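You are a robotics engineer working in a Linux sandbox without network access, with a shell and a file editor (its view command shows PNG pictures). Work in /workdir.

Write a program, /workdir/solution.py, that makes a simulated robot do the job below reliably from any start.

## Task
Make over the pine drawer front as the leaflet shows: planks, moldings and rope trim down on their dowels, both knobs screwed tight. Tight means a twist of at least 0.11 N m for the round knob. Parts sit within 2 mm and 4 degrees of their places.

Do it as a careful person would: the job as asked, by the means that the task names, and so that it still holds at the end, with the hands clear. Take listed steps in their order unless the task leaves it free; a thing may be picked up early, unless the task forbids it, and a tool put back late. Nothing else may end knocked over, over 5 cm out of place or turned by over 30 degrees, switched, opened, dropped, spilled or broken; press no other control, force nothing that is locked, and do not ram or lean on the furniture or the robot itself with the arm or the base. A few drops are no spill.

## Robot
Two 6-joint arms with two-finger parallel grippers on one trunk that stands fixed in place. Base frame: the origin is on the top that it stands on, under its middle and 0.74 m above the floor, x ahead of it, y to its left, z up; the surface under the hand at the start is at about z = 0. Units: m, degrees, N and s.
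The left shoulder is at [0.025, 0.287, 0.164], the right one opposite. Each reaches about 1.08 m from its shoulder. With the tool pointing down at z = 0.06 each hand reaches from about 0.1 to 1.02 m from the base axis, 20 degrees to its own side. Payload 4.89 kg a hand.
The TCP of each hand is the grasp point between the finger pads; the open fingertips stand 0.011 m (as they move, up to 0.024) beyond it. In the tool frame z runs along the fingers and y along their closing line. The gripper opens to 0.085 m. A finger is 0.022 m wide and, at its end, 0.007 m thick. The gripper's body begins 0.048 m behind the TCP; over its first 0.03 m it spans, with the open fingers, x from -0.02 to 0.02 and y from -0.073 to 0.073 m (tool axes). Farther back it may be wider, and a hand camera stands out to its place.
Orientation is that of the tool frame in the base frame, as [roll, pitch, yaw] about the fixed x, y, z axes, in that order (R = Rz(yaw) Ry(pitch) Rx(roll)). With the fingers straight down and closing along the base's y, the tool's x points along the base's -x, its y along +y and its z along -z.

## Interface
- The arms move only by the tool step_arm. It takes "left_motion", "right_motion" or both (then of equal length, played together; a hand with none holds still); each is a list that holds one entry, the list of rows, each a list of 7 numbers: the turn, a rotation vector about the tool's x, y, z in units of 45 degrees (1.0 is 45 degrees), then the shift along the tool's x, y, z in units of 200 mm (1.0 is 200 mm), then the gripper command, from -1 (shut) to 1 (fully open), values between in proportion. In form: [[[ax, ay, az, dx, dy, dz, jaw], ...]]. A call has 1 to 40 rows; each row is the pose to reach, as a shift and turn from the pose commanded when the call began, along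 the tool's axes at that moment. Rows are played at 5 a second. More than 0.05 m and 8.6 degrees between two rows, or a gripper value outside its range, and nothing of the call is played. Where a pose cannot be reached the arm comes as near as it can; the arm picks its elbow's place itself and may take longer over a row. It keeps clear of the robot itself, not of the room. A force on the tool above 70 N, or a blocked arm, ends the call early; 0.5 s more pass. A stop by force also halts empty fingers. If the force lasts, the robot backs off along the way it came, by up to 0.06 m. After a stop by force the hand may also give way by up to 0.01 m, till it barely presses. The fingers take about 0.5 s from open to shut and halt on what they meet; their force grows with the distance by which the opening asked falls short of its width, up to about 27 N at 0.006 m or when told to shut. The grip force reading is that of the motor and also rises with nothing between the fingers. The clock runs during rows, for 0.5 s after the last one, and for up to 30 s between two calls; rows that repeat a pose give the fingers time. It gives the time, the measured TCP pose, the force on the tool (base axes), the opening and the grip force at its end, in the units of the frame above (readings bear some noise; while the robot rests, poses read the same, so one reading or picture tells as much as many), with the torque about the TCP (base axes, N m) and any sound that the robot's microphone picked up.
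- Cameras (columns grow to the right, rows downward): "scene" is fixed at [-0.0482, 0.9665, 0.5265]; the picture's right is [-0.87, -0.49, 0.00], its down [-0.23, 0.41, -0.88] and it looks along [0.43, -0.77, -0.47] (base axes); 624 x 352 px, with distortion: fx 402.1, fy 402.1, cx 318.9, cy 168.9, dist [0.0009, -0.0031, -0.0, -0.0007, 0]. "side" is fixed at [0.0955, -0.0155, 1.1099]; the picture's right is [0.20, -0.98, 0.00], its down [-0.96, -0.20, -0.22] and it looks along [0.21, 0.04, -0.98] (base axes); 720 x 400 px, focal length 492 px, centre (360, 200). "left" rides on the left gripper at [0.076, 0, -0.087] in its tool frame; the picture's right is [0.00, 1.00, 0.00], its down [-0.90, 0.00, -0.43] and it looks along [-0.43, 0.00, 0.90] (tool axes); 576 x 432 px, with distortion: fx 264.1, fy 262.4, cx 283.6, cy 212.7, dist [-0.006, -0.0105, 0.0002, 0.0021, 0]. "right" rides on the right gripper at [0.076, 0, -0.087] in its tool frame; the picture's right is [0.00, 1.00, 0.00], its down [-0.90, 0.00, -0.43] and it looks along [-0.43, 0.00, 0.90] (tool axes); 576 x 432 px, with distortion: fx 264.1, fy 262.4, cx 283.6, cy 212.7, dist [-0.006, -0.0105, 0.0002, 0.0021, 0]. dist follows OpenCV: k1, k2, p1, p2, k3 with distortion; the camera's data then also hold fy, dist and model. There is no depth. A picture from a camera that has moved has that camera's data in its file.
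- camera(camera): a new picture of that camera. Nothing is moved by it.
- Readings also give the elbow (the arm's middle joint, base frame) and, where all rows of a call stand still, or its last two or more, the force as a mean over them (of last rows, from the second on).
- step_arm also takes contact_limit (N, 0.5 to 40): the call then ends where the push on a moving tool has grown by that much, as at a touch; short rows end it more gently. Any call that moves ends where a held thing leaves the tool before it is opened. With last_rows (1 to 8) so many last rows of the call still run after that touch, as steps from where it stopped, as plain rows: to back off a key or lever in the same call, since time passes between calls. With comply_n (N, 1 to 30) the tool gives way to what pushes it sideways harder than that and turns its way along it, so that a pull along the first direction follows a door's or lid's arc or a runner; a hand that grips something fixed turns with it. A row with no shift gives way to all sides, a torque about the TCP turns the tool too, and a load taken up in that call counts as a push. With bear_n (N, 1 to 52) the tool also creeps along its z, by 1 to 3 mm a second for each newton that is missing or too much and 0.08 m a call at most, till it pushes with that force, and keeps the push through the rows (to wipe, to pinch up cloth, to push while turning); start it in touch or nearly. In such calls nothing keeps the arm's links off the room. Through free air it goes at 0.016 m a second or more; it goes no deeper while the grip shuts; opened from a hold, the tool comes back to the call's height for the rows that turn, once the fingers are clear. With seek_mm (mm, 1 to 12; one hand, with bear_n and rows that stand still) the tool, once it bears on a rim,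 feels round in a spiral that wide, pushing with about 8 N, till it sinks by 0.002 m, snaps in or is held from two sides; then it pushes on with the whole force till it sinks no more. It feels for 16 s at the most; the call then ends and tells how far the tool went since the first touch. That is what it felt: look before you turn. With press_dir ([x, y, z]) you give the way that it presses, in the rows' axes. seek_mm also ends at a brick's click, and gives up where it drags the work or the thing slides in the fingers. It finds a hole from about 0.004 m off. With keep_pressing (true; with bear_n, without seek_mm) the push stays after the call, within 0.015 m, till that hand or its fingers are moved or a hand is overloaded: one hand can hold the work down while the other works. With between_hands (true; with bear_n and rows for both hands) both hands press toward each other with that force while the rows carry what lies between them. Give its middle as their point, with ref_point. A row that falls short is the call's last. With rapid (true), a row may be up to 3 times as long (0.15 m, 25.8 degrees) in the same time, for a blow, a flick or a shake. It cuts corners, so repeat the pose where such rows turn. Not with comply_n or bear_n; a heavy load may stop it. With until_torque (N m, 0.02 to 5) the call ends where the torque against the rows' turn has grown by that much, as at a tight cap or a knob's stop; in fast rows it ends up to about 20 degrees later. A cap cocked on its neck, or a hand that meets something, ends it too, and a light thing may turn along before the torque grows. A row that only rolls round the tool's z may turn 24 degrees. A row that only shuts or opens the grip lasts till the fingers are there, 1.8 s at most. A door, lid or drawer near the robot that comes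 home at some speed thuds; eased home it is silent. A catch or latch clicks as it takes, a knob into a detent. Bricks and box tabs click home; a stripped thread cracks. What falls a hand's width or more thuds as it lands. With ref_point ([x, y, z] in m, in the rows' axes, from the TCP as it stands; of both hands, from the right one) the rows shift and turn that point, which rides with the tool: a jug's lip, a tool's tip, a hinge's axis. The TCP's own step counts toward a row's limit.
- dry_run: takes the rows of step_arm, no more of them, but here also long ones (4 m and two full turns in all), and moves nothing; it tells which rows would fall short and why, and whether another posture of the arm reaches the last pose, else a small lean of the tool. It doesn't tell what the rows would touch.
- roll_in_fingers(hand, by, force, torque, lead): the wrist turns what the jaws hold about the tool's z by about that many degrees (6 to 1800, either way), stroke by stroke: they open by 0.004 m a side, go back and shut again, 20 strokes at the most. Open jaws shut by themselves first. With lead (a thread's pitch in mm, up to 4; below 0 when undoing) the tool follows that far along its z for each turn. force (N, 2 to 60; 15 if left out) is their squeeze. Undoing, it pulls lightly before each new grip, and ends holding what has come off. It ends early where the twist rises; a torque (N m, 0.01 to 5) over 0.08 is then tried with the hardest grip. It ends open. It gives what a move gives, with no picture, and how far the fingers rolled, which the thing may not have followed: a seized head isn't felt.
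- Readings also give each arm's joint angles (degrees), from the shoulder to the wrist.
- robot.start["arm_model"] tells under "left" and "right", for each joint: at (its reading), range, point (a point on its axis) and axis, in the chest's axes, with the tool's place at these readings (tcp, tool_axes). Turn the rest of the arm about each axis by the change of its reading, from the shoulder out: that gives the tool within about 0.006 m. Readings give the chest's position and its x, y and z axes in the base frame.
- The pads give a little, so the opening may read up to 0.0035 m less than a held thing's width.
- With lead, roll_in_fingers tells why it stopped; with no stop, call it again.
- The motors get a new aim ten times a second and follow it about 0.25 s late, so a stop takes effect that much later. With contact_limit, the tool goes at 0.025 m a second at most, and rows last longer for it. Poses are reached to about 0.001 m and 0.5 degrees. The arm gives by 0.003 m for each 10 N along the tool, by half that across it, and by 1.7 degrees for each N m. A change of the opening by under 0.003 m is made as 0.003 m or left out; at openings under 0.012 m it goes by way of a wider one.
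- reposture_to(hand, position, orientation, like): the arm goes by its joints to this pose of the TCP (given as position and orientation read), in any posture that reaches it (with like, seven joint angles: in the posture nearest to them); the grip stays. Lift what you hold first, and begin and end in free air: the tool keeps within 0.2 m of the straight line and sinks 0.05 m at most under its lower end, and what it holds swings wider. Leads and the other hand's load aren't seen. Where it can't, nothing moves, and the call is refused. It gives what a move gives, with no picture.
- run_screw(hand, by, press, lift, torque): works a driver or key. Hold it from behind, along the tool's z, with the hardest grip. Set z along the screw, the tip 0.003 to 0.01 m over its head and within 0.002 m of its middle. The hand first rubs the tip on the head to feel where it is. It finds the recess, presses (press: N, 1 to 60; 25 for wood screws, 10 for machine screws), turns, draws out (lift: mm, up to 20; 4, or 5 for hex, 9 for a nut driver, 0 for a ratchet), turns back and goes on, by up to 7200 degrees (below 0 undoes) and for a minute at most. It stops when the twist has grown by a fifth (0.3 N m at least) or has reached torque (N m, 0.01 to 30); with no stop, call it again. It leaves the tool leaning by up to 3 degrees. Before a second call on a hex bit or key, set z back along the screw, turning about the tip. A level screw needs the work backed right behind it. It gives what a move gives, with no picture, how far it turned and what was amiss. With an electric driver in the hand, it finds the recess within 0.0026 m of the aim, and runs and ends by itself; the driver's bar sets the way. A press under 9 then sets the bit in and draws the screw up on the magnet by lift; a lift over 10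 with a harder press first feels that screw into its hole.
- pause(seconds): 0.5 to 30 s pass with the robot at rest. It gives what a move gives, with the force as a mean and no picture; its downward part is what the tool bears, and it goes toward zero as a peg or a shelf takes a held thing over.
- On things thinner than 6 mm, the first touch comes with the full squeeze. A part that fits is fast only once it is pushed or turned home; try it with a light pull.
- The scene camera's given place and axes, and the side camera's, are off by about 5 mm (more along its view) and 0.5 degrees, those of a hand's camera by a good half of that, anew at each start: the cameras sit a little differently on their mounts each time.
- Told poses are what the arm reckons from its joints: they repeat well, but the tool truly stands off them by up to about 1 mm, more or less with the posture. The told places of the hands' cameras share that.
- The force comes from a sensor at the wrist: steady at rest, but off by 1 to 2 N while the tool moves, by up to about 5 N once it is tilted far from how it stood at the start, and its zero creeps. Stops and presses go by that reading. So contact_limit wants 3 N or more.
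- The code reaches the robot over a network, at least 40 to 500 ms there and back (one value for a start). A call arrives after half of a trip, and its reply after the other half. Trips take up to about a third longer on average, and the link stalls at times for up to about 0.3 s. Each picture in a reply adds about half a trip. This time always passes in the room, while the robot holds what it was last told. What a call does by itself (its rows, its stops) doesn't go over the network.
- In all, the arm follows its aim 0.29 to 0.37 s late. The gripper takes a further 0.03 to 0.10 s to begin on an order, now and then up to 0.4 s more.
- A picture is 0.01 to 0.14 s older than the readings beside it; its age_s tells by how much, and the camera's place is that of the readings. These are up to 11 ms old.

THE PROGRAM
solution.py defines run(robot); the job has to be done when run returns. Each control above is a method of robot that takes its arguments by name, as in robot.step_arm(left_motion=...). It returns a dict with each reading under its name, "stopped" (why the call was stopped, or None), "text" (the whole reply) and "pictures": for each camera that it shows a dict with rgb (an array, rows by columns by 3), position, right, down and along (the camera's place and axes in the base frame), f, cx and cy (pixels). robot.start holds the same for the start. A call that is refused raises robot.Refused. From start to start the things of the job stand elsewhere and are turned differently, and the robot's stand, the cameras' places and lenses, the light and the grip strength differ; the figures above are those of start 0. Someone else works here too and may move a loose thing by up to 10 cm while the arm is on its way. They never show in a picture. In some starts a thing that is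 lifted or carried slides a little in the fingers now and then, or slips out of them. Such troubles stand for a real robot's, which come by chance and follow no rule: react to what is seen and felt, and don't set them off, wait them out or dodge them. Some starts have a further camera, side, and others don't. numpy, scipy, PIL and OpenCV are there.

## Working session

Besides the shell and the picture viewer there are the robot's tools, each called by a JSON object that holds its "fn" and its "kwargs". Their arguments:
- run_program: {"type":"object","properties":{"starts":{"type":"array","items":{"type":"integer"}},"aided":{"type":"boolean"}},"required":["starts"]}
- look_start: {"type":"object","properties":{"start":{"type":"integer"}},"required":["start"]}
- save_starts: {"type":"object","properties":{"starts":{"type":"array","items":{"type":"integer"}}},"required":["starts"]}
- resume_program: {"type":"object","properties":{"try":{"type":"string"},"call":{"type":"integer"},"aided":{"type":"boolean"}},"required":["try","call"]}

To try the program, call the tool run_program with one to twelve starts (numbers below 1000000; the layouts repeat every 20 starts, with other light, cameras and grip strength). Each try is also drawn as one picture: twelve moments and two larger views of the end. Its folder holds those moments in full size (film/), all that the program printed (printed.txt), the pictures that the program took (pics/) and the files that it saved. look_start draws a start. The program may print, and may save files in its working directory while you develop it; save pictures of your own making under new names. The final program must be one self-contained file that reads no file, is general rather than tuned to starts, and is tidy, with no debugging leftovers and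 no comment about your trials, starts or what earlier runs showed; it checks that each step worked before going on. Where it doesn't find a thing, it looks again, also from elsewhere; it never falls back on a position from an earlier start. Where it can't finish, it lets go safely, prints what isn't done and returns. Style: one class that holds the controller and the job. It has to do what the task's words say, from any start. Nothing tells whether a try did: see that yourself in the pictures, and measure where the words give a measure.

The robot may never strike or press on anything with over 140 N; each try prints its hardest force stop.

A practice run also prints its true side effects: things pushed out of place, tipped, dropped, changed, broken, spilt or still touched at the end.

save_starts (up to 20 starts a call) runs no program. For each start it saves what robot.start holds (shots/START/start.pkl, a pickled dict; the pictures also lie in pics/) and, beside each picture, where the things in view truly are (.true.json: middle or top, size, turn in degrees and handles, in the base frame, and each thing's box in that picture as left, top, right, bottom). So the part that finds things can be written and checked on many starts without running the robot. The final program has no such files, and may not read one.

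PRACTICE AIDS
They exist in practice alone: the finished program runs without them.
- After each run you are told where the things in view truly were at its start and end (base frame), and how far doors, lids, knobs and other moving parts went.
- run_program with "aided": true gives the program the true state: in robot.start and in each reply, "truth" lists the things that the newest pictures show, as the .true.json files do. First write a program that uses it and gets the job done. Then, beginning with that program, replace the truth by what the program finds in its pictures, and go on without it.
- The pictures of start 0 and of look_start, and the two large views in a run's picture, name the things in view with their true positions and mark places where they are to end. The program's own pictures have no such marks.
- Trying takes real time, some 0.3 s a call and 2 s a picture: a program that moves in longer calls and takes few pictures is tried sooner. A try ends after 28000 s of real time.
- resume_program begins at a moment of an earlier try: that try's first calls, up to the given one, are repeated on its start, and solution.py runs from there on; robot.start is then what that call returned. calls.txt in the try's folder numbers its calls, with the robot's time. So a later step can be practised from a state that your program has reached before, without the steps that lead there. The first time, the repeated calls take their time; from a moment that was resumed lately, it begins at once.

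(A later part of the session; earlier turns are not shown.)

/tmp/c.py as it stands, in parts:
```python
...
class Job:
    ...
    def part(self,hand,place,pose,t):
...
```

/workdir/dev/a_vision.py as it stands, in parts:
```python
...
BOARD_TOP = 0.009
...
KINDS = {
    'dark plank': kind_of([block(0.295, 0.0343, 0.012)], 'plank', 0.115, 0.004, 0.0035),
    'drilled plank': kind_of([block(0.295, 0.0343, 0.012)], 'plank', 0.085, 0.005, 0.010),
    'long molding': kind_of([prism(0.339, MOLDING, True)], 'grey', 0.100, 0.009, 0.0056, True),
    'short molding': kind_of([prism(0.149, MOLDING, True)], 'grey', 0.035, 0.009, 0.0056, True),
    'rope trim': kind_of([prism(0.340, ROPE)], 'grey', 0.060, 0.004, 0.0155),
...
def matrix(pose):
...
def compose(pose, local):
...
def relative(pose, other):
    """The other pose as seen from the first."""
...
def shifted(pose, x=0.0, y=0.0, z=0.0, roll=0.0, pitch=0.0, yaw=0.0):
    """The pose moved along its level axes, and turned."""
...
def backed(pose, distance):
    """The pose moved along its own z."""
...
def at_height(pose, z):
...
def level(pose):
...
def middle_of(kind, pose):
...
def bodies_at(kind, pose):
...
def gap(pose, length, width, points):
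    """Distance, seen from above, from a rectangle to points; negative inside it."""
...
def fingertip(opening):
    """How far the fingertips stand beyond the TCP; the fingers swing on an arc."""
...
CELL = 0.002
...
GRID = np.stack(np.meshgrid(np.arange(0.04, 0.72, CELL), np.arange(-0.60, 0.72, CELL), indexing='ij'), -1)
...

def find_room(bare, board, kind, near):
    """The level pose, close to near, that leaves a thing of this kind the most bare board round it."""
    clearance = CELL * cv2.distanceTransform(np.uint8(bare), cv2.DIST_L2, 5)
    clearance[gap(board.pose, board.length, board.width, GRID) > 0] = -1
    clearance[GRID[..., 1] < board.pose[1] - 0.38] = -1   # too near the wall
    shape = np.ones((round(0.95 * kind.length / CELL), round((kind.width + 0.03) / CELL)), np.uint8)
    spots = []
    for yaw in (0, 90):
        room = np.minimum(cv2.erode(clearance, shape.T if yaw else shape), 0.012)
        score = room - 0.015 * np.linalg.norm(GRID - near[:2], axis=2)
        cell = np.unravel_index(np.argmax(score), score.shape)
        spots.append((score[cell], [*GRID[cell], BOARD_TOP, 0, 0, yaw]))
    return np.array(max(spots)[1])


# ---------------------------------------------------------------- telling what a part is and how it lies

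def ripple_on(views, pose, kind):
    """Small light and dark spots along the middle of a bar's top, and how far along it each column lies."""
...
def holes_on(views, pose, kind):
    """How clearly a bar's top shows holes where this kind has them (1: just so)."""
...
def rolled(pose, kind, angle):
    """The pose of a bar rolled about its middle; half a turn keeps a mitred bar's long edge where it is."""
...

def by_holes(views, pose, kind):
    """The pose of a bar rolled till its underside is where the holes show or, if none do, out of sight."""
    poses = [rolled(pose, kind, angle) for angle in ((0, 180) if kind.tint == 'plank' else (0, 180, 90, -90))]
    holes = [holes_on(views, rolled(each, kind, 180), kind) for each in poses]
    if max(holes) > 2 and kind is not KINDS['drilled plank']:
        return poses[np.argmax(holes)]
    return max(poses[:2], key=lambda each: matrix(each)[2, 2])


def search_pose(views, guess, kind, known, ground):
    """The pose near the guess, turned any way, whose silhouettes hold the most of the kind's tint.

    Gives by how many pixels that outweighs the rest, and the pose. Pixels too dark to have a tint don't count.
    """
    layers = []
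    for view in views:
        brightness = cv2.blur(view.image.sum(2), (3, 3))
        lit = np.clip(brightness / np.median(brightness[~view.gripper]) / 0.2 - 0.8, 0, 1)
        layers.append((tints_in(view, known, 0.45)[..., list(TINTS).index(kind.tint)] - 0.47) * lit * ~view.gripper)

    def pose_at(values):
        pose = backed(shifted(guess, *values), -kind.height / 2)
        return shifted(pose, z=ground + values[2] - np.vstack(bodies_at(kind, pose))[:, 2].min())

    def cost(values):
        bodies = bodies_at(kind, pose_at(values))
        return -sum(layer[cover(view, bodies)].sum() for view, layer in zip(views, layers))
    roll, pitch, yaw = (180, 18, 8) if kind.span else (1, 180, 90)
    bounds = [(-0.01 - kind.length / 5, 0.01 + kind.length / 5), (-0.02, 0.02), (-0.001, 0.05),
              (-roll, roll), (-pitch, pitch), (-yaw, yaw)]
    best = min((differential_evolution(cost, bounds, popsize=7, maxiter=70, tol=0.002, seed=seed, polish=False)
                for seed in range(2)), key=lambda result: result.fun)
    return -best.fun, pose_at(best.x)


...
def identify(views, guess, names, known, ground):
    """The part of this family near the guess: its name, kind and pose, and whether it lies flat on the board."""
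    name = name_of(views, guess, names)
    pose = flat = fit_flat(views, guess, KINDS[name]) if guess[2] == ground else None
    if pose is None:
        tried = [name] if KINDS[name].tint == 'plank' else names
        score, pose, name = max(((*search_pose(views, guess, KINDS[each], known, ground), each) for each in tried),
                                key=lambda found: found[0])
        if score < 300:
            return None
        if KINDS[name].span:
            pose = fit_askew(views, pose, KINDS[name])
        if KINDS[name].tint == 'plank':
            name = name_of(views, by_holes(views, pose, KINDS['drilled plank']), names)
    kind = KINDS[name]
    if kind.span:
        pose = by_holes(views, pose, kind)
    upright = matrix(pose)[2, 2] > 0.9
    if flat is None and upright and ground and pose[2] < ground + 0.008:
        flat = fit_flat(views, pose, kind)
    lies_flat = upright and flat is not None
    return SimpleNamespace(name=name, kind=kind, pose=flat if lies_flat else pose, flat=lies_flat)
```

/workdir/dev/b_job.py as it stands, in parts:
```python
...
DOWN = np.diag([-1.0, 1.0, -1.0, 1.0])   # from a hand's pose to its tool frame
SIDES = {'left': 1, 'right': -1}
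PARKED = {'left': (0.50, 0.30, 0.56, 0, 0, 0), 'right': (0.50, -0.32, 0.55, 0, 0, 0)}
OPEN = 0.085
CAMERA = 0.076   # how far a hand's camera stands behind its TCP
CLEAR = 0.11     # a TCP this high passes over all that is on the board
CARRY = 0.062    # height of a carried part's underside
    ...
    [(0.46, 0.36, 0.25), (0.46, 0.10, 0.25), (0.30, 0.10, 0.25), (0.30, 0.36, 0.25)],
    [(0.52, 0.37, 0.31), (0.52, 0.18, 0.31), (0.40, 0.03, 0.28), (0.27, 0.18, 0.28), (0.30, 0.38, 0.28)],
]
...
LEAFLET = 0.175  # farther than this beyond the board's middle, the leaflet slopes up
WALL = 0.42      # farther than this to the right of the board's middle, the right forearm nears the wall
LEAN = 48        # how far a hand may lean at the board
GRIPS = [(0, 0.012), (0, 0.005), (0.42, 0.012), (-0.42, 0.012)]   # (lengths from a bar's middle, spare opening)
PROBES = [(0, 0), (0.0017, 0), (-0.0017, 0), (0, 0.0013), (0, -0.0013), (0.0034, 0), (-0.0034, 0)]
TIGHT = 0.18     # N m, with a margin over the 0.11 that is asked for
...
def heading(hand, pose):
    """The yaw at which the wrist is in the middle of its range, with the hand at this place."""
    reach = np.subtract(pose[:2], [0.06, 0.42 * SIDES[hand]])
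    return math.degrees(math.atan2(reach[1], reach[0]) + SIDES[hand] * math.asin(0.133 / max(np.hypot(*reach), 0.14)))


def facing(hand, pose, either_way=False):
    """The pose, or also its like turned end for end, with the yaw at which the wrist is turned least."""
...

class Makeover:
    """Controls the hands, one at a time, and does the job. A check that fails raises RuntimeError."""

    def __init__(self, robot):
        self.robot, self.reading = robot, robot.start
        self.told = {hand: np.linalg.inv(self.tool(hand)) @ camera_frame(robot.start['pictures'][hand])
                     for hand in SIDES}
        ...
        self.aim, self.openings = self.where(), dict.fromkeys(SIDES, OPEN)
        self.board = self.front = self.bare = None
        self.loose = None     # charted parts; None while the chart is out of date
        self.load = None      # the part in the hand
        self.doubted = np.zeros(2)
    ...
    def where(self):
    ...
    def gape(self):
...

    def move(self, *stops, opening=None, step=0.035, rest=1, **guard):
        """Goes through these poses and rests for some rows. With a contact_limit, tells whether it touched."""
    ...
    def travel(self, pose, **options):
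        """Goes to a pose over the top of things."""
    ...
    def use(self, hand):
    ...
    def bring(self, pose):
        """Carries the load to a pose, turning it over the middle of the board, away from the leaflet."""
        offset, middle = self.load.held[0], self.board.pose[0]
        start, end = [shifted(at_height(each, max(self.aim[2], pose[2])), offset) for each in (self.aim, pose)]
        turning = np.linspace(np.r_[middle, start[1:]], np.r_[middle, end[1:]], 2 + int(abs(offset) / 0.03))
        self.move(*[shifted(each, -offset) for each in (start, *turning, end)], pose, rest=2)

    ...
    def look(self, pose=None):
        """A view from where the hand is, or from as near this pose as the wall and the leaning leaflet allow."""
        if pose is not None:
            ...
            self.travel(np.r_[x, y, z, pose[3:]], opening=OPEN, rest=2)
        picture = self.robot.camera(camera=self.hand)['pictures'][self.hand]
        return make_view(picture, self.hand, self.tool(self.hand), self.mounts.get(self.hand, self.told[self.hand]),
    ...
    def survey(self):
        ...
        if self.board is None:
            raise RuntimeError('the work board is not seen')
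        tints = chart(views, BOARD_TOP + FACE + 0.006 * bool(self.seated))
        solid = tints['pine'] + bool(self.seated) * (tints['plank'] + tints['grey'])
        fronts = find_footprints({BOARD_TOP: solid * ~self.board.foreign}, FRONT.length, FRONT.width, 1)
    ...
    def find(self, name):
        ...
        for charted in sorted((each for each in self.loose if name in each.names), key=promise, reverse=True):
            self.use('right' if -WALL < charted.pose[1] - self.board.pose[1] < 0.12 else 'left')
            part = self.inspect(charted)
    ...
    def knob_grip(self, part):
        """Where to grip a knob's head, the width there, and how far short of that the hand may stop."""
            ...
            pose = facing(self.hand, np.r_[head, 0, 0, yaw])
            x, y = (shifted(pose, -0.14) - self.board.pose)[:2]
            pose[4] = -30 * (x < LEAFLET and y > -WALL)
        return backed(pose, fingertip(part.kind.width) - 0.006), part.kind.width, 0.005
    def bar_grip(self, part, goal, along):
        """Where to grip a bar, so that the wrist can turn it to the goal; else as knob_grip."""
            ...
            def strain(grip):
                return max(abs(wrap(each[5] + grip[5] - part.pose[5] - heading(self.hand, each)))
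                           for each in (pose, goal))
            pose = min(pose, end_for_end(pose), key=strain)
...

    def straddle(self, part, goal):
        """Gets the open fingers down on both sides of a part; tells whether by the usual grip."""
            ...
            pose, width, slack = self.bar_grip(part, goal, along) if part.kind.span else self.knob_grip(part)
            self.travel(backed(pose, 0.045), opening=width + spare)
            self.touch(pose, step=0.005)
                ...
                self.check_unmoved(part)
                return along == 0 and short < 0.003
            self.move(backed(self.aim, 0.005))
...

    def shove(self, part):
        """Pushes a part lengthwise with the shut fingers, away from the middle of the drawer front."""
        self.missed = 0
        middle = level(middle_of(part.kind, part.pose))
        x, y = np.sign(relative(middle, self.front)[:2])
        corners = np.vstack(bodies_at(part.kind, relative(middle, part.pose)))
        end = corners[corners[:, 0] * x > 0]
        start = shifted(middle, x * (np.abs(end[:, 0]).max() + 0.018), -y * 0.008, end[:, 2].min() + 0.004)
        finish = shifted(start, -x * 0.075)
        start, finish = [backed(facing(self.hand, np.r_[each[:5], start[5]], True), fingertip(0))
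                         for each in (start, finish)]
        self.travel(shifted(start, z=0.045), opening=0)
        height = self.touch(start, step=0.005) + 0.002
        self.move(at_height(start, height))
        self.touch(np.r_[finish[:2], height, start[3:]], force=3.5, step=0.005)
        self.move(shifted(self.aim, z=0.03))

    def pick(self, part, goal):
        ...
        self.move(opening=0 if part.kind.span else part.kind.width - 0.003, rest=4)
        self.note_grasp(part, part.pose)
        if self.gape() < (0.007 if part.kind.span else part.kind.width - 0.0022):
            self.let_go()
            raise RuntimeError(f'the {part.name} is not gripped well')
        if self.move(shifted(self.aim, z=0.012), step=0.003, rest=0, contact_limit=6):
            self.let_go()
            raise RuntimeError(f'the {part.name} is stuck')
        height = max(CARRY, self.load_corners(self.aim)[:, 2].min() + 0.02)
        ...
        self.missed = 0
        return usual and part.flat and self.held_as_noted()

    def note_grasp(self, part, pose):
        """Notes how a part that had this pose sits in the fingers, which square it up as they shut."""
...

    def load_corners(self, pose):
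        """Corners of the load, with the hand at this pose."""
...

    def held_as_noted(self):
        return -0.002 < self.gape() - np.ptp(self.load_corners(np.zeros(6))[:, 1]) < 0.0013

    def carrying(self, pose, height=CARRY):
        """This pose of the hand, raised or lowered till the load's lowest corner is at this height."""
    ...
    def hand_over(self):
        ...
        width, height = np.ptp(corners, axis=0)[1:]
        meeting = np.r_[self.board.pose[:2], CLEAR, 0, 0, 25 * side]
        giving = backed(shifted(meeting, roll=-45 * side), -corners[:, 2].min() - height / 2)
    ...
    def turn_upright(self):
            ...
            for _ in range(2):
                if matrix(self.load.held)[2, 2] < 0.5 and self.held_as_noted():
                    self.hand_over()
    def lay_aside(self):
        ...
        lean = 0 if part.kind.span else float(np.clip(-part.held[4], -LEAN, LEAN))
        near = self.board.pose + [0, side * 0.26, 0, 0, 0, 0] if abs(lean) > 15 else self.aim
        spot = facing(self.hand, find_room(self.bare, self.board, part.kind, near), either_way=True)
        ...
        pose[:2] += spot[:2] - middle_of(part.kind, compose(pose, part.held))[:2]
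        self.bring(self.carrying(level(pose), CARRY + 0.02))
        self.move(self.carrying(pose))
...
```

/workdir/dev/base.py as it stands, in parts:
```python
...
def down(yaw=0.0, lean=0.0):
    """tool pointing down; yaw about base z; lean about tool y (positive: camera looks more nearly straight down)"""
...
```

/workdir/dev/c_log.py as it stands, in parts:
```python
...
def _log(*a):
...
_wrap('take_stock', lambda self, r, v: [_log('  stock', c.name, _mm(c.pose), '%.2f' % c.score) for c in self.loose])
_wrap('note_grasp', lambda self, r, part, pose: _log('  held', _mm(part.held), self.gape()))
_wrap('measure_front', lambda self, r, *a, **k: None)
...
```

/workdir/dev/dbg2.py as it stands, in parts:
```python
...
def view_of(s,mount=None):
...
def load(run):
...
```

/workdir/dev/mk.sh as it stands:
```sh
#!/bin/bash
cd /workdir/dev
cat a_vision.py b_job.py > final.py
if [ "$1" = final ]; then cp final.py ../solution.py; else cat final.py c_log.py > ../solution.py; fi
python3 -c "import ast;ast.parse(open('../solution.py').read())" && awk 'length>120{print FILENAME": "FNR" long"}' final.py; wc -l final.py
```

View /workdir/pics/m1.png

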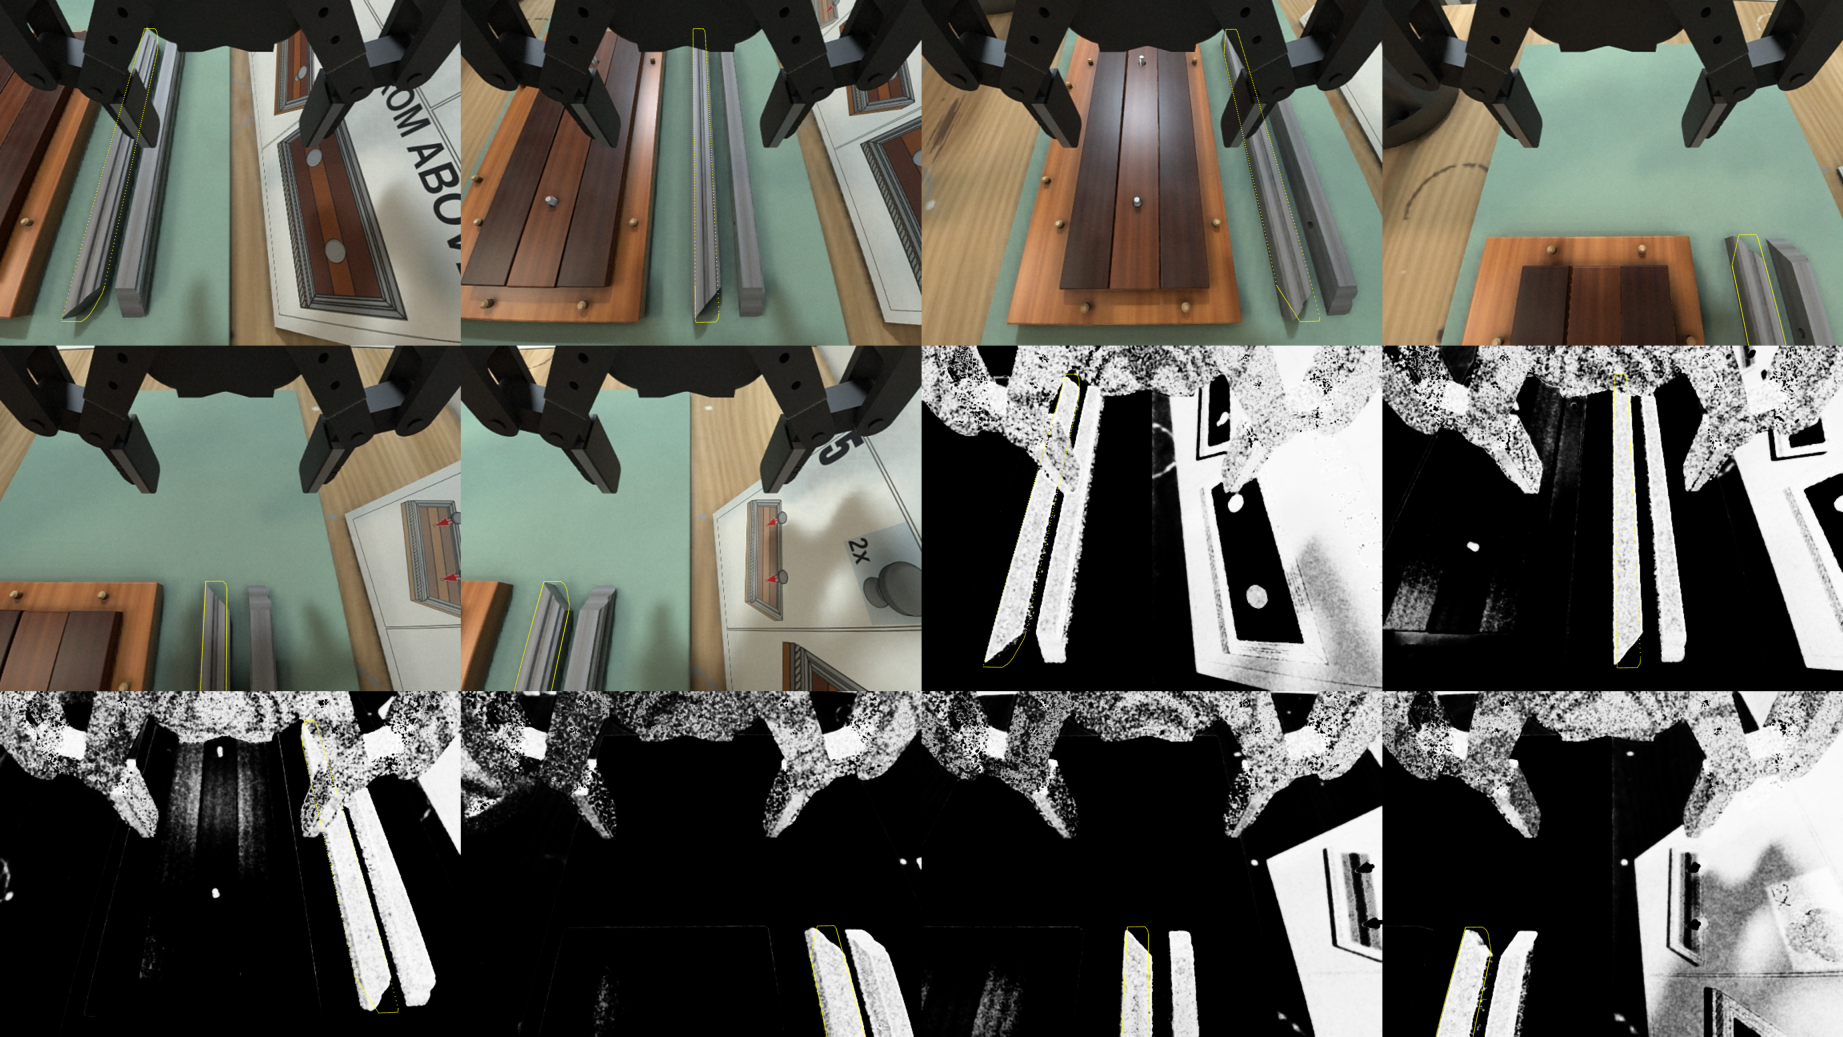

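```bash
cd /workdir/dev && cat dbg2.py | head -40; cat > t29.py <<'E'
from dbg2 import *
import sys,glob
def hs(views,pose,kind):
    ripple,along=ripple_on(views,pose,kind)
    a=[np.abs(ripple[:,np.abs(along-x)<0.007]).max()/0.3 for x in (-kind.span,kind.span)]
    d=[-ripple[:,np.abs(along-x)<0.007].min()/0.3 for x in (-kind.span,kind.span)]
    return '%.1f/%.1f'%(min(d),max(d))
for f in sorted(glob.glob('/workdir/runs/02[01]*/ids.pkl')):
    run=f.split('/')[3]; S,F=load(run); I=pickle.load(open(f,'rb')); seen=set()
    for r in I:
        if not r['got'] or r['got'][0]=='knob' or len(r['views'])<6: continue
        k=KINDS[r['got'][0]]; pose=r['got'][1]; V=[view_of(S[i]) for i in r['views']]
        key=(r['truth'][0],tuple(np.round(r['truth'][1],2)),r['truth'][3])
        if key in seen: continue
        seen.add(key)
        print(run[4:],r['views'][0],r['got'][0],'roll %.0f'%middle_of(k,pose)[3],'true tilt',r['truth'][3],[hs(V,rolled(rolled(pose,k,a),k,180),k) for a in (0,180,90,-90)])
E
python3 t29.py
```

```text
from a_vision import *
import pickle, time
np.set_printoptions(precision=4,suppress=True,linewidth=200)
TOLD=np.eye(4); TOLD[:3,:3]=Rotation.from_matrix(np.c_[[0,1,0],[-0.9026,0,-0.4305],[-0.4305,0,0.9026]]).as_matrix(); TOLD[:3,3]=[0.0765,0,-0.087]
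def mm(p): return np.round(np.asarray(p)*[1e3,1e3,1e3,1,1,1],2).tolist()
def view_of(s,mount=None):
    h=s['hand'];st=s['read']
    return make_view(s['pic'],h,matrix(np.r_[st[h+'_position'],st[h+'_orientation']]),s['mount'] if mount is None else mount,st[h+'_opening'])
def draw(view,items=(),rows=None,k=2,gain=1.5,mask=True,text=''):
    im=np.clip(view.image*gain,0,255).astype(np.uint8)[...,::-1]
    im=cv2.resize(im,None,fx=k,fy=k,interpolation=cv2.INTER_CUBIC)
    P=lambda p:tuple(int(x) for x in np.round(((p+0.5)*k-0.5)*16))
    if mask:
        cs,_=cv2.findContours(cv2.resize(view.gripper.astype(np.uint8),None,fx=k,fy=k),cv2.RETR_LIST,cv2.CHAIN_APPROX_SIMPLE); cv2.drawContours(im,cs,-1,(255,100,0),1)
    for bodies,pose in items:
      for corners in bodies:
        _,at,_,_=outline(view,corners,matrix(pose))
        for p in at:
            if np.abs(p).max()<2000: cv2.circle(im,P(p),8,(0,255,255),-1,cv2.LINE_AA,4)
    if rows is not None:
        for r in rows:
            if r[7]>0: cv2.circle(im,P(r[3:5]),10 if r[8]!=2 else 30,(0,0,255),-1 if r[8]!=2 else 1,cv2.LINE_AA,4)
    im=cv2.rotate(im,cv2.ROTATE_180)
    cv2.putText(im,text,(4,16),0,0.55,(0,255,255),1)
    return im
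def sheet(ims,cols,f='/workdir/pics/m1.png',sc=1):
    ims=list(ims)
    while len(ims)%cols: ims.append(ims[0]*0)
    a=np.vstack([np.hstack(ims[i:i+cols]) for i in range(0,len(ims),cols)])
    if sc!=1: a=cv2.resize(a,None,fx=sc,fy=sc,interpolation=cv2.INTER_AREA)
    cv2.imwrite(f,a)
def load(run):
    S,F=pickle.load(open(f'/workdir/runs/{run}/shots.pkl','rb'))
    for s in S: s['pic']['rgb']=cv2.imdecode(s['pic']['png'],1)
    return S,F
start7 19 dark plank roll 0 true tilt 0 ['-0.0/-0.0', '0.2/0.2', '0.2/0.3', '0.0/0.0']
start7 37 dark plank roll -7 true tilt 3 ['-0.0/-0.0', '0.1/0.2', '0.1/0.2', '0.1/0.3']
start7 66 dark plank roll 0 true tilt 0 ['-0.0/-0.0', '0.2/0.2', '0.3/0.3', '-0.0/0.1']
start8 19 dark plank roll 0 true tilt 0 ['-0.0/-0.0', '0.1/0.2', '-0.0/0.2', '0.0/0.0']
start8 37 dark plank roll 0 true tilt 0 ['-0.0/-0.0', '0.1/0.2', '0.1/0.1', '0.0/0.1']
start8 47 dark plank roll 0 true tilt 0 ['-0.0/-0.0', '0.1/0.1', '0.0/0.1', '0.0/0.1']
start8 63 dark plank roll -24 true tilt 0 ['-0.0/-0.0', '0.0/0.1', '-0.0/0.0', '0.1/0.1']
start8 79 dark plank roll 25 true tilt 13 ['-0.0/-0.0', '0.1/0.1', '0.0/0.2', '-0.0/-0.0']
start8 93 dark plank roll 0 true tilt 0 ['-0.0/-0.0', '0.1/0.1', '0.1/0.2', '-0.0/0.1']
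start8 103 drilled plank roll 0 true tilt 0 ['-0.0/-0.0', '5.1/6.1', '0.1/0.1', '-0.0/0.1']
start8 121 drilled plank roll 22 true tilt 0 ['-0.0/-0.0', '6.0/6.2', '3.3/4.6', '-0.0/0.0']
start8 135 dark plank roll -29 true tilt 0 ['-0.0/-0.0', '0.0/0.1', '-0.0/-0.0', '0.0/0.1']
start10 19 dark plank roll 0 true tilt 0 ['-0.0/-0.0', '0.1/0.2', '0.0/0.3', '-0.0/0.0']
start10 29 dark plank roll 0 true tilt 0 ['-0.0/-0.0', '0.1/0.2', '0.1/0.2', '-0.0/0.0']
start10 39 drilled plank roll 0 true tilt 0 ['-0.0/-0.0', '5.6/6.4', '0.0/0.2', '-0.0/0.1']
start10 72 drilled plank roll 0 true tilt 0 ['-0.0/-0.0', '5.7/5.9', '0.1/0.1', '0.0/0.1']
start10 82 long molding roll 0 true tilt 0 ['-0.0/-0.0', '0.6/1.7', '0.4/1.0', '0.3/0.8']
start10 98 long molding roll -5 true tilt 8 ['-0.0/-0.0', '1.0/1.0', '0.1/0.6', '0.1/0.2']
start11 19 dark plank roll 0 true tilt 0 ['-0.0/-0.0', '0.1/0.1', '0.1/0.2', '-0.0/0.0']
start11 29 dark plank roll 0 true tilt 0 ['-0.0/-0.0', '0.2/0.2', '0.1/0.2', '-0.0/0.0']
start11 39 drilled plank roll 0 true tilt 0 ['-0.0/-0.0', '5.6/6.6', '0.1/0.1', '-0.0/0.1']
start11 74 drilled plank roll 2 true tilt 3 ['-0.0/-0.0', '4.6/6.2', '-0.0/0.1', '0.1/0.1']
start11 88 drilled plank roll 0 true tilt 0 ['-0.0/-0.0', '6.0/6.5', '0.1/0.1', '-0.0/0.1']
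start11 98 long molding roll 0 true tilt 0 ['-0.0/-0.0', '0.4/1.1', '-0.0/0.3', '0.2/0.3']
start11 122 long molding roll -90 true tilt 0 ['0.1/0.3', '-0.0/0.4', '-0.0/-0.0', '-0.0/0.4']
start11 136 long molding roll 89 true tilt 90 ['0.4/1.9', '0.6/0.6', '0.1/0.6', '-0.0/-0.0']
start11 152 long molding roll 0 true tilt 0 ['-0.0/-0.0', '0.5/0.8', '0.4/0.5', '0.1/0.2']
start9 19 dark plank roll 0 true tilt 0 ['-0.0/-0.0', '0.2/0.2', '0.1/0.2', '0.0/0.1']
start9 29 dark plank roll 0 true tilt 0 ['-0.0/-0.0', '0.1/0.1', '0.1/0.2', '-0.0/0.0']
start9 67 dark plank roll -38 true tilt 39 ['-0.0/-0.0', '-0.0/0.2', '-0.0/-0.0', '0.6/2.5']
start9 81 drilled plank roll 0 true tilt 0 ['-0.0/-0.0', '5.5/5.9', '0.1/0.2', '-0.0/0.1']
start9 87 drilled plank roll 90 true tilt 90 ['0.1/0.3', '0.1/0.2', '0.1/0.2', '-0.0/-0.0']
start9 109 dark plank roll 0 true tilt 0 ['-0.0/-0.0', '0.1/0.2', '0.0/0.1', '-0.0/0.1']
start9 135 drilled plank roll 6 true tilt 8 ['-0.0/-0.0', '3.8/5.4', '0.1/3.4', '0.1/0.1']
start9 162 drilled plank roll -10 true tilt 11 ['-0.0/-0.0', '4.8/5.4', '0.0/0.1', '0.1/3.4']
start9 176 drilled plank roll 0 true tilt 0 ['-0.0/-0.0', '5.4/6.1', '0.1/0.1', '0.0/0.1']
start9 186 long molding roll -90 true tilt 0 ['0.1/0.3', '0.3/0.4', '-0.0/-0.0', '0.4/1.1']
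start9 205 long molding roll 0 true tilt 0 ['-0.0/-0.0', '0.3/0.8', '0.1/0.3', '0.2/0.3']
start9 221 long molding roll -178 true tilt 180 ['6.3/6.7', '-0.0/-0.0', '0.6/0.7', '0.8/0.8']
start9 243 long molding roll 0 true tilt 0 ['-0.0/-0.0', '0.3/0.4', '0.3/0.3', '0.1/0.2']
start9 299 long molding roll -90 true tilt 0 ['0.2/4.4', '0.4/0.4', '-0.0/-0.0', '0.4/0.8']
start9 315 long molding roll 0 true tilt 0 ['-0.0/-0.0', '0.5/0.8', '0.2/0.2', '0.1/0.1']
```

```bash
cd /workdir/dev && cat > t29.py <<'E'
from dbg2 import *
import sys,glob,collections
out=collections.defaultdict(list)
for f in sorted(glob.glob('/workdir/runs/0*/ids.pkl')):
    run=f.split('/')[3]; I=pickle.load(open(f,'rb'))
    if not I: continue
    S,F=load(run); seen=set()
    for r in I:
        if not r['got'] or r['got'][0]=='knob' or not r['truth']: continue
        k=KINDS[r['got'][0]]; pose=r['got'][1]; V=[view_of(S[i]) for i in r['views']]
        key=(r['truth'][0],tuple(np.round(r['truth'][1],2)),r['truth'][3])
        if key in seen or 20<r['truth'][3]<160: continue
        seen.add(key)
        pose=max((rolled(pose,k,a) for a in (0,180,90,-90)),key=lambda p:matrix(p)[2,2])
        ripple,along=ripple_on(V,pose,k)
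        a=[np.abs(ripple[:,np.abs(along-x)<0.007]).max()/0.3 for x in (-k.span,k.span)]
        out[r['truth'][0],r['truth'][3]>90].append('%.1f/%.1f'%(min(a),max(a)))
for k,v in out.items(): print(k,' '.join(sorted(v)))
E
python3 t29.py
```

```text
('dark plank', False) 0.1/0.1 0.1/0.2 0.1/0.2 0.1/0.2 0.1/0.2 0.1/0.2 0.1/0.2 0.1/0.2 0.1/0.2 0.1/0.3 0.1/0.3 0.1/0.3 0.2/0.2 0.2/0.2 0.2/0.2 0.2/0.2 0.2/0.2 0.2/0.2 0.2/0.2 0.2/0.2 0.2/0.2 0.2/0.2 0.2/0.2 0.2/0.2 0.2/0.2 0.2/0.2 0.2/0.2 0.2/0.2 0.2/0.2 0.2/0.2 0.2/0.3 0.2/0.3 0.2/0.3 0.2/0.7
('drilled plank', False) 2.3/4.0 3.8/5.4 4.1/4.2 4.2/5.9 4.6/6.2 4.8/5.4 5.1/6.1 5.4/6.1 5.5/5.9 5.6/6.4 5.6/6.6 5.7/5.9 6.0/6.2 6.0/6.5
('long molding', False) 0.0/0.7 0.1/0.4 0.3/0.4 0.3/0.6 0.4/0.6 0.4/0.6 0.4/1.3 0.5/0.5 0.6/0.7 0.7/1.0 0.7/1.5 0.8/0.9 0.8/1.1 0.8/1.3 0.8/1.9 1.0/1.8
('short molding', False) 0.2/0.2 0.2/0.3 0.2/0.3 0.3/0.3 0.3/0.4 0.3/0.4
('rope trim', False) 0.0/0.5 0.0/0.5 0.0/0.6
('long molding', True) 6.3/6.7
```

```bash
cd /workdir/dev && cp a_vision.py a_vision_v2.py && cp b_job.py b_job_v2.py && python3 - <<'E'
import re
a=open('a_vision.py').read(); b=open('b_job.py').read()
def sub(s,old,new):
    assert s.count(old)==1,(s.count(old),old); return s.replace(old,new)
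a=sub(a,a[a.index('def by_holes'):a.index('def search_pose')],'''def by_holes(views, pose, kind):
    """The pose, or the one with the same outline, that has its underside where holes show, or else down."""
    def likelihood(each):
        holes = holes_on(views, rolled(each, kind, 180), kind) * (kind is not KINDS['drilled plank'])
        return holes + 1.2 * matrix(each)[2, 2]
    return max(pose, rolled(pose, kind, 180), key=likelihood)


''')
a=sub(a,a[a.index('def find_room'):a.index('# ---------------------------------------------------------------- telling')],'''def free_spots(bare, board, kind, near):
    """Level poses for a thing of this kind, the best first: with bare board round it, and close to near."""
    clearance = CELL * cv2.distanceTransform(np.uint8(bare), cv2.DIST_L2, 5)
    clearance[gap(board.pose, board.length, board.width, GRID) > 0] = -1
    shape = np.ones((round(0.95 * kind.length / CELL), round((kind.width + 0.03) / CELL)), np.uint8)
    room = np.minimum([cv2.erode(clearance, shape), cv2.erode(clearance, shape.T)], 0.012)
    scores = room - 0.015 * np.linalg.norm(GRID - near[:2], axis=2)
    for turn, row, col in zip(*np.unravel_index(np.argsort(-scores, None), scores.shape)):
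        yield np.array([*GRID[row, col], BOARD_TOP, 0, 0, 90 * turn])


''')
a=sub(a,'''    """The part of this family near the guess: its name, kind and pose, and whether it lies flat on the board."""''','''    """The part of this family near the guess: its name, kind and pose, and whether it lies flat on the board.

    A bar also gets the pose that it has otherwise, if it proves to be a quarter turn off.
    """''')
a=sub(a,'''    lies_flat = upright and flat is not None
    return SimpleNamespace(name=name, kind=kind, pose=flat if lies_flat else pose, flat=lies_flat)''','''    lies_flat = upright and flat is not None
    return SimpleNamespace(name=name, kind=kind, pose=flat if lies_flat else pose, flat=lies_flat,
                           otherwise=by_holes(views, rolled(pose, kind, 90), kind) if kind.span else None)''')

b=sub(b,"SIDES = {'left': 1, 'right': -1}\n","SIDES = {'left': 1, 'right': -1}\nBASES = {'left': (0.06, 0.42), 'right': (0.06, -0.42)}\n")
b=sub(b,"WALL = 0.42      # farther than this to the right of the board's middle, the right forearm nears the wall","WALL = 0.62      # how far to the right of the board's middle the wall stands")
b=sub(b,"GRIPS = [(0, 0.012), (0, 0.005), (0.42, 0.012), (-0.42, 0.012)]   # (lengths from a bar's middle, spare opening)\n","")
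b=sub(b,"(0.27, 0.18, 0.28), (0.30, 0.38, 0.28)]","(0.28, 0.18, 0.28), (0.31, 0.37, 0.28)]")
b=sub(b,"np.subtract(pose[:2], [0.06, 0.42 * SIDES[hand]])","np.subtract(pose[:2], BASES[hand])")
b=sub(b,'''class Makeover:''','''def rightmost(hand, pose):
    """The least y that a forearm's axis reaches, with the hand pointing down at this place."""
    reach, rise = math.sqrt(math.dist(pose[:2], BASES[hand]) ** 2 - 0.133 ** 2) - 0.1, pose[2] + 0.078
    span = math.hypot(reach, rise)
    elbow = 0.425 * math.sin(math.atan2(reach, rise) - math.acos(min((0.0269 + span ** 2) / (0.85 * span), 1)))
    return BASES[hand][1] + min(each * math.sin(math.radians(heading(hand, pose))) for each in (elbow, reach))


class Makeover:''')
b=sub(b,'''    def move(self, *stops''','''    def can_go(self, pose, hand=None):
        """Whether a hand there is clear of the arms' bases, and it and its forearm of the wall."""
        if min(math.dist(pose[:2], base) for base in BASES.values()) < max(0.258 - 0.33 * pose[2], 0.2):
            return False
        return min(rightmost(hand or self.hand, pose), pose[1] - 0.06) > self.middle[1] - WALL + 0.06

    def eased(self, pose):
        """The pose, moved toward the far side of the board's middle till the hand can go there."""
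        way = np.linspace(pose, np.r_[self.middle + [0.1, 0], pose[2:]], 60)
        return next(filter(self.can_go, way), way[-1])

    def move(self, *stops''')
b=sub(b,"        self.board = self.front = self.bare = None\n","        self.board = self.front = self.bare = None\n        self.middle = np.array([0.4, 0.08])   # of the board; till it is seen, where the wall would be nearest\n")
b=sub(b,"offset, middle = self.load.held[0], self.board.pose[0]","offset, middle = self.load.held[0], self.middle[0]")
b=sub(b,"self.move(*[shifted(each, -offset) for each in (start, *turning, end)], pose, rest=2)","self.move(*[self.eased(shifted(each, -offset)) for each in (start, *turning, end)], pose, rest=2)")
b=sub(b,b[b.index('''        """A view from where the hand is'''):b.index("        picture = self.robot.camera")],'''        """A view from where the hand is, or from as near this pose as the arm and the leaning leaflet allow."""
        if pose is not None:
            height = max(pose[2], 0.085 + 1.55 * (pose[0] - self.middle[0] - LEAFLET))
            self.travel(self.eased(at_height(pose, height)), opening=OPEN, rest=2)
''')
b=sub(b,"""            raise RuntimeError('the work board is not seen')
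""","""            raise RuntimeError('the work board is not seen')
        self.middle = self.board.pose[:2]
""")
b=sub(b,"""            self.use('right' if -WALL < charted.pose[1] - self.board.pose[1] < 0.12 else 'left')""","""            handy = all(self.can_go(at_height(charted.pose, z), 'right') for z in (0.035, CLEAR))
            self.use('right' if handy and charted.pose[1] < self.middle[1] + 0.12 else 'left')""")
b=sub(b,"""            x, y = (shifted(pose, -0.14) - self.board.pose)[:2]
            pose[4] = -30 * (x < LEAFLET and y > -WALL)""","""            wrist = shifted(pose, -0.14)
            pose[4] = -30 * (wrist[0] < self.middle[0] + LEAFLET and self.can_go(wrist))""")
b=sub(b,"for each in (pose, goal))","for each in (part.pose, goal))")
b=sub(b,b[b.index("    def straddle"):b.index("            self.travel(backed(pose, 0.045), opening=width + spare)")],'''    def grips(self, part, goal):
        """The grips to try in turn: how far to open beyond the part's width, and the rest as knob_grip."""
        if not part.kind.span:
            return [(spare, *self.knob_grip(part)) for spare in (0.012, 0.005)]
        middles, ends = [[grip for grip in (self.bar_grip(part, goal, along) for along in choice)
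                          if self.can_go(grip[0])] for choice in ((0, 0.07, -0.07), (0.42, -0.42))]
        return [(spare, *grip) for grip in middles[:1] for spare in (0.012, 0.005)] + [(0.012, *grip) for grip in ends]

    def straddle(self, part, goal):
        """Gets the open fingers down on both sides of a part; tells whether by the usual grip."""
        for spare, pose, width, slack in self.grips(part, goal)[self.missed:]:
''')
b=sub(b,"return along == 0 and short < 0.003","return math.dist(pose[:2], part.pose[:2]) < 0.03 and short < 0.003")
b=sub(b,b[b.index("    def shove"):b.index("        self.travel(shifted(start, z=0.045), opening=0)")],'''    def shove(self, part):
        """Pushes a part lengthwise with the shut fingers, if it can away from the middle of the drawer front."""
        self.missed = 0
        middle = level(middle_of(part.kind, part.pose))
        x, y = np.sign(relative(middle, self.front)[:2])
        if not self.can_go(shifted(middle, x * (part.kind.length / 2 + 0.02), z=0.02)):
            x = -x
        corners = np.vstack(bodies_at(part.kind, relative(middle, part.pose)))
        end = corners[corners[:, 0] * x > 0]
        start = shifted(middle, x * (np.abs(end[:, 0]).max() + 0.018), -y * 0.008, end[:, 2].min() + 0.004)
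        finish = shifted(start, -x * 0.075)
        start, finish = [backed(facing(self.hand, np.r_[each[:5], start[5]], True), fingertip(0))
                         for each in (start, finish)]
        if not self.can_go(start):
            return
''')
b=sub(b,'''        self.note_grasp(part, part.pose)
''','''        self.note_grasp(part, part.pose)
        if part.kind.span and abs(self.gape() - np.ptp(self.load_corners(np.zeros(6))[:, 1])) > 0.0013:
            self.note_grasp(part, part.otherwise)
''') if False else b
b=sub(b,'''        self.note_grasp(part, part.pose)
''','''        self.note_grasp(part, part.pose)
        if part.kind.span and abs(self.excess()) > 0.0013:
            self.note_grasp(part, part.otherwise)
            usual = False
            if abs(self.excess()) > 0.0013:
                self.note_grasp(part, part.pose)
''')
b=sub(b,"return usual and part.flat and self.held_as_noted()","return usual and part.flat and abs(self.excess()) < 0.0022")
b=sub(b,'''    def held_as_noted(self):
        return -0.002 < self.gape() - np.ptp(self.load_corners(np.zeros(6))[:, 1]) < 0.0013
''','''    def excess(self):
        """How much wider the fingers stand than the load should be between them."""
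        return self.gape() + 0.0003 - np.ptp(self.load_corners(np.zeros(6))[:, 1])
''')
b=sub(b,"and self.held_as_noted():","and abs(self.excess()) < 0.002:")
b=sub(b,"np.r_[self.board.pose[:2], CLEAR, 0, 0, 25 * side]","np.r_[self.middle, CLEAR, 0, 0, 25 * side]")
b=sub(b,b[b.index("        near = self.board.pose + [0, side"):b.index("        self.bring(self.carrying(level(pose), CARRY + 0.02))")],'''        near = self.middle + [0, side * 0.26] if abs(lean) > 15 else self.aim

        def laying(spot):
            spot = facing(self.hand, spot, either_way=True)
            if abs(lean) > 15:
                spot[5] = heading(self.hand, spot) - 90 * side * np.sign(lean)
            pose = self.carrying(shifted(spot, pitch=lean), BOARD_TOP)
            return np.r_[pose[:2] + spot[:2] - middle_of(part.kind, compose(pose, part.held))[:2], pose[2:]]
        spots = filter(lambda spot: self.can_go(shifted(spot, z=0.025)), free_spots(self.bare, self.board, part.kind, near))
        pose = next(filter(self.can_go, map(laying, spots)))
''')
open('a_vision.py','w').write(a); open('b_job.py','w').write(b)
E
./mk.sh; grep -h "  held" ../runs/02[01]*/log.txt ../runs/017*/log.txt | awk '{print $NF}' | sort | uniq -c | tr '\n' ' '
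```

```text
final.py: 1163 long
1328 final.py
     14 0.0       2 0.0119       2 0.0136       2 0.0137       1 0.0167       1 0.0173      17 0.0216       6 0.0218       4 0.0338      12 0.034      18 0.0341       3 0.0343       2 0.0346       1 0.0353       1 0.0354       2 0.0355       1 0.0356       4 0.036 
```

```bash
cd /workdir/dev && python3 - <<'E'
a=open('a_vision.py').read(); b=open('b_job.py').read(); c=open('c_log.py').read()
def sub(s,old,new):
    assert s.count(old)==1,(s.count(old),old); return s.replace(old,new)
b=sub(b,'''        self.note_grasp(part, part.pose)
        if part.kind.span and abs(self.excess()) > 0.0013:
            self.note_grasp(part, part.otherwise)
            usual = False
            if abs(self.excess()) > 0.0013:
                self.note_grasp(part, part.pose)
''','''        self.note_grasp(part, part.pose, part.otherwise)
''')
b=sub(b,"return usual and part.flat and abs(self.excess()) < 0.0022","return usual and part.flat and matrix(part.held)[2, 2] > 0.9 and self.misfit(part.held) < 0.002")
b=sub(b,b[b.index("    def note_grasp"):b.index("    def load_corners")],'''    def note_grasp(self, part, *poses):
        """Notes how a part sits in the fingers, which square it up; their gape tells which of the poses it had."""
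        def squared(pose):
            middle = relative(self.where(), middle_of(part.kind, pose)) * [1, 0, 1, 1, 1, 1]
            axis = matrix(middle)[:3, 2]
            lean = math.degrees(math.atan2(axis[0], axis[2])) * (not part.flat)
            middle[3:] = 90 * np.round(middle[3:] / 90) if part.kind.span else (0, lean, 0)
            return backed(middle, -part.kind.height / 2)
        self.load = part
        part.held = min(map(squared, poses), key=self.misfit)

    def misfit(self, held):
        """How far the fingers' gape is from the width of the load, if it were held like this."""
        return abs(self.gape() + 0.0003 - np.ptp(np.vstack(bodies_at(self.load.kind, held))[:, 1]))

''')
b=sub(b,b[b.index("    def excess"):b.index("    def carrying")],'')
b=sub(b,"and abs(self.excess()) < 0.002:","and self.misfit(self.load.held) < 0.002:")
b=sub(b,'''        spots = filter(lambda spot: self.can_go(shifted(spot, z=0.025)), free_spots(self.bare, self.board, part.kind, near))
        pose = next(filter(self.can_go, map(laying, spots)))
''','''        spots = filter(self.can_go, free_spots(self.bare, self.board, part.kind, near))
        pose = next(filter(self.can_go, map(laying, spots)))
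''')
a=sub(a,"if kind.span else None)","if kind.span else pose)")
c=sub(c,"lambda self, r, part, pose: _log('  held'","lambda self, r, part, *pose: _log('  held'")
open('a_vision.py','w').write(a); open('b_job.py','w').write(b); open('c_log.py','w').write(c)
E
./mk.sh; python3 t24.py 021_start11:122,136 021_start9:186,221,299,87 021_start10:98
```

```text
1323 final.py
021_start11 122 ('long molding', [444.7, 69.1, 17.5, 0.0, 0.0, 269.5], 'tilt 0', True) truth ('long molding', [0.445, 0.069, 0.018], -91.0, 0) 0s
021_start11 136 ('long molding', [479.8, 68.9, 19.6, 88.7, 0.2, 89.3], 'tilt 89', False) truth ('long molding', [0.48, 0.068, 0.02], 89.0, 90) 10s
021_start9 87 ('drilled plank', [326.2, 286.5, 26.4, 89.8, 0.0, 179.8], 'tilt 90', False) truth ('dark plank', [0.326, 0.287, 0.026], 180.0, 90) 6s
021_start9 186 ('long molding', [424.0, 70.2, 17.5, 0.0, 0.0, 269.2], 'tilt 0', True) truth ('long molding', [0.424, 0.071, 0.018], -91.0, 0) 0s
021_start9 221 ('long molding', [399.0, 69.1, 17.4, -177.8, -0.0, 89.5], 'tilt 178', False) truth ('long molding', [0.399, 0.069, 0.018], 90.0, 180) 11s
021_start9 299 ('long molding', [418.3, 37.2, 17.5, 0.0, 0.0, 270.0], 'tilt 0', True) truth ('long molding', [0.418, 0.037, 0.018], -90.0, 0) 0s
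021_start10 98 ('long molding', [335.8, 29.6, 49.9, -5.3, 5.3, 30.8], 'tilt 8', False) truth ('long molding', [0.335, 0.029, 0.049], 31.0, 8) 10s
```

```bash
cd /workdir/dev && ./mk.sh && echo "DROP.update({5: 1, 7: 1, 8: 1, 9: 1})" >> ../solution.py
```

```text
1323 final.py
```

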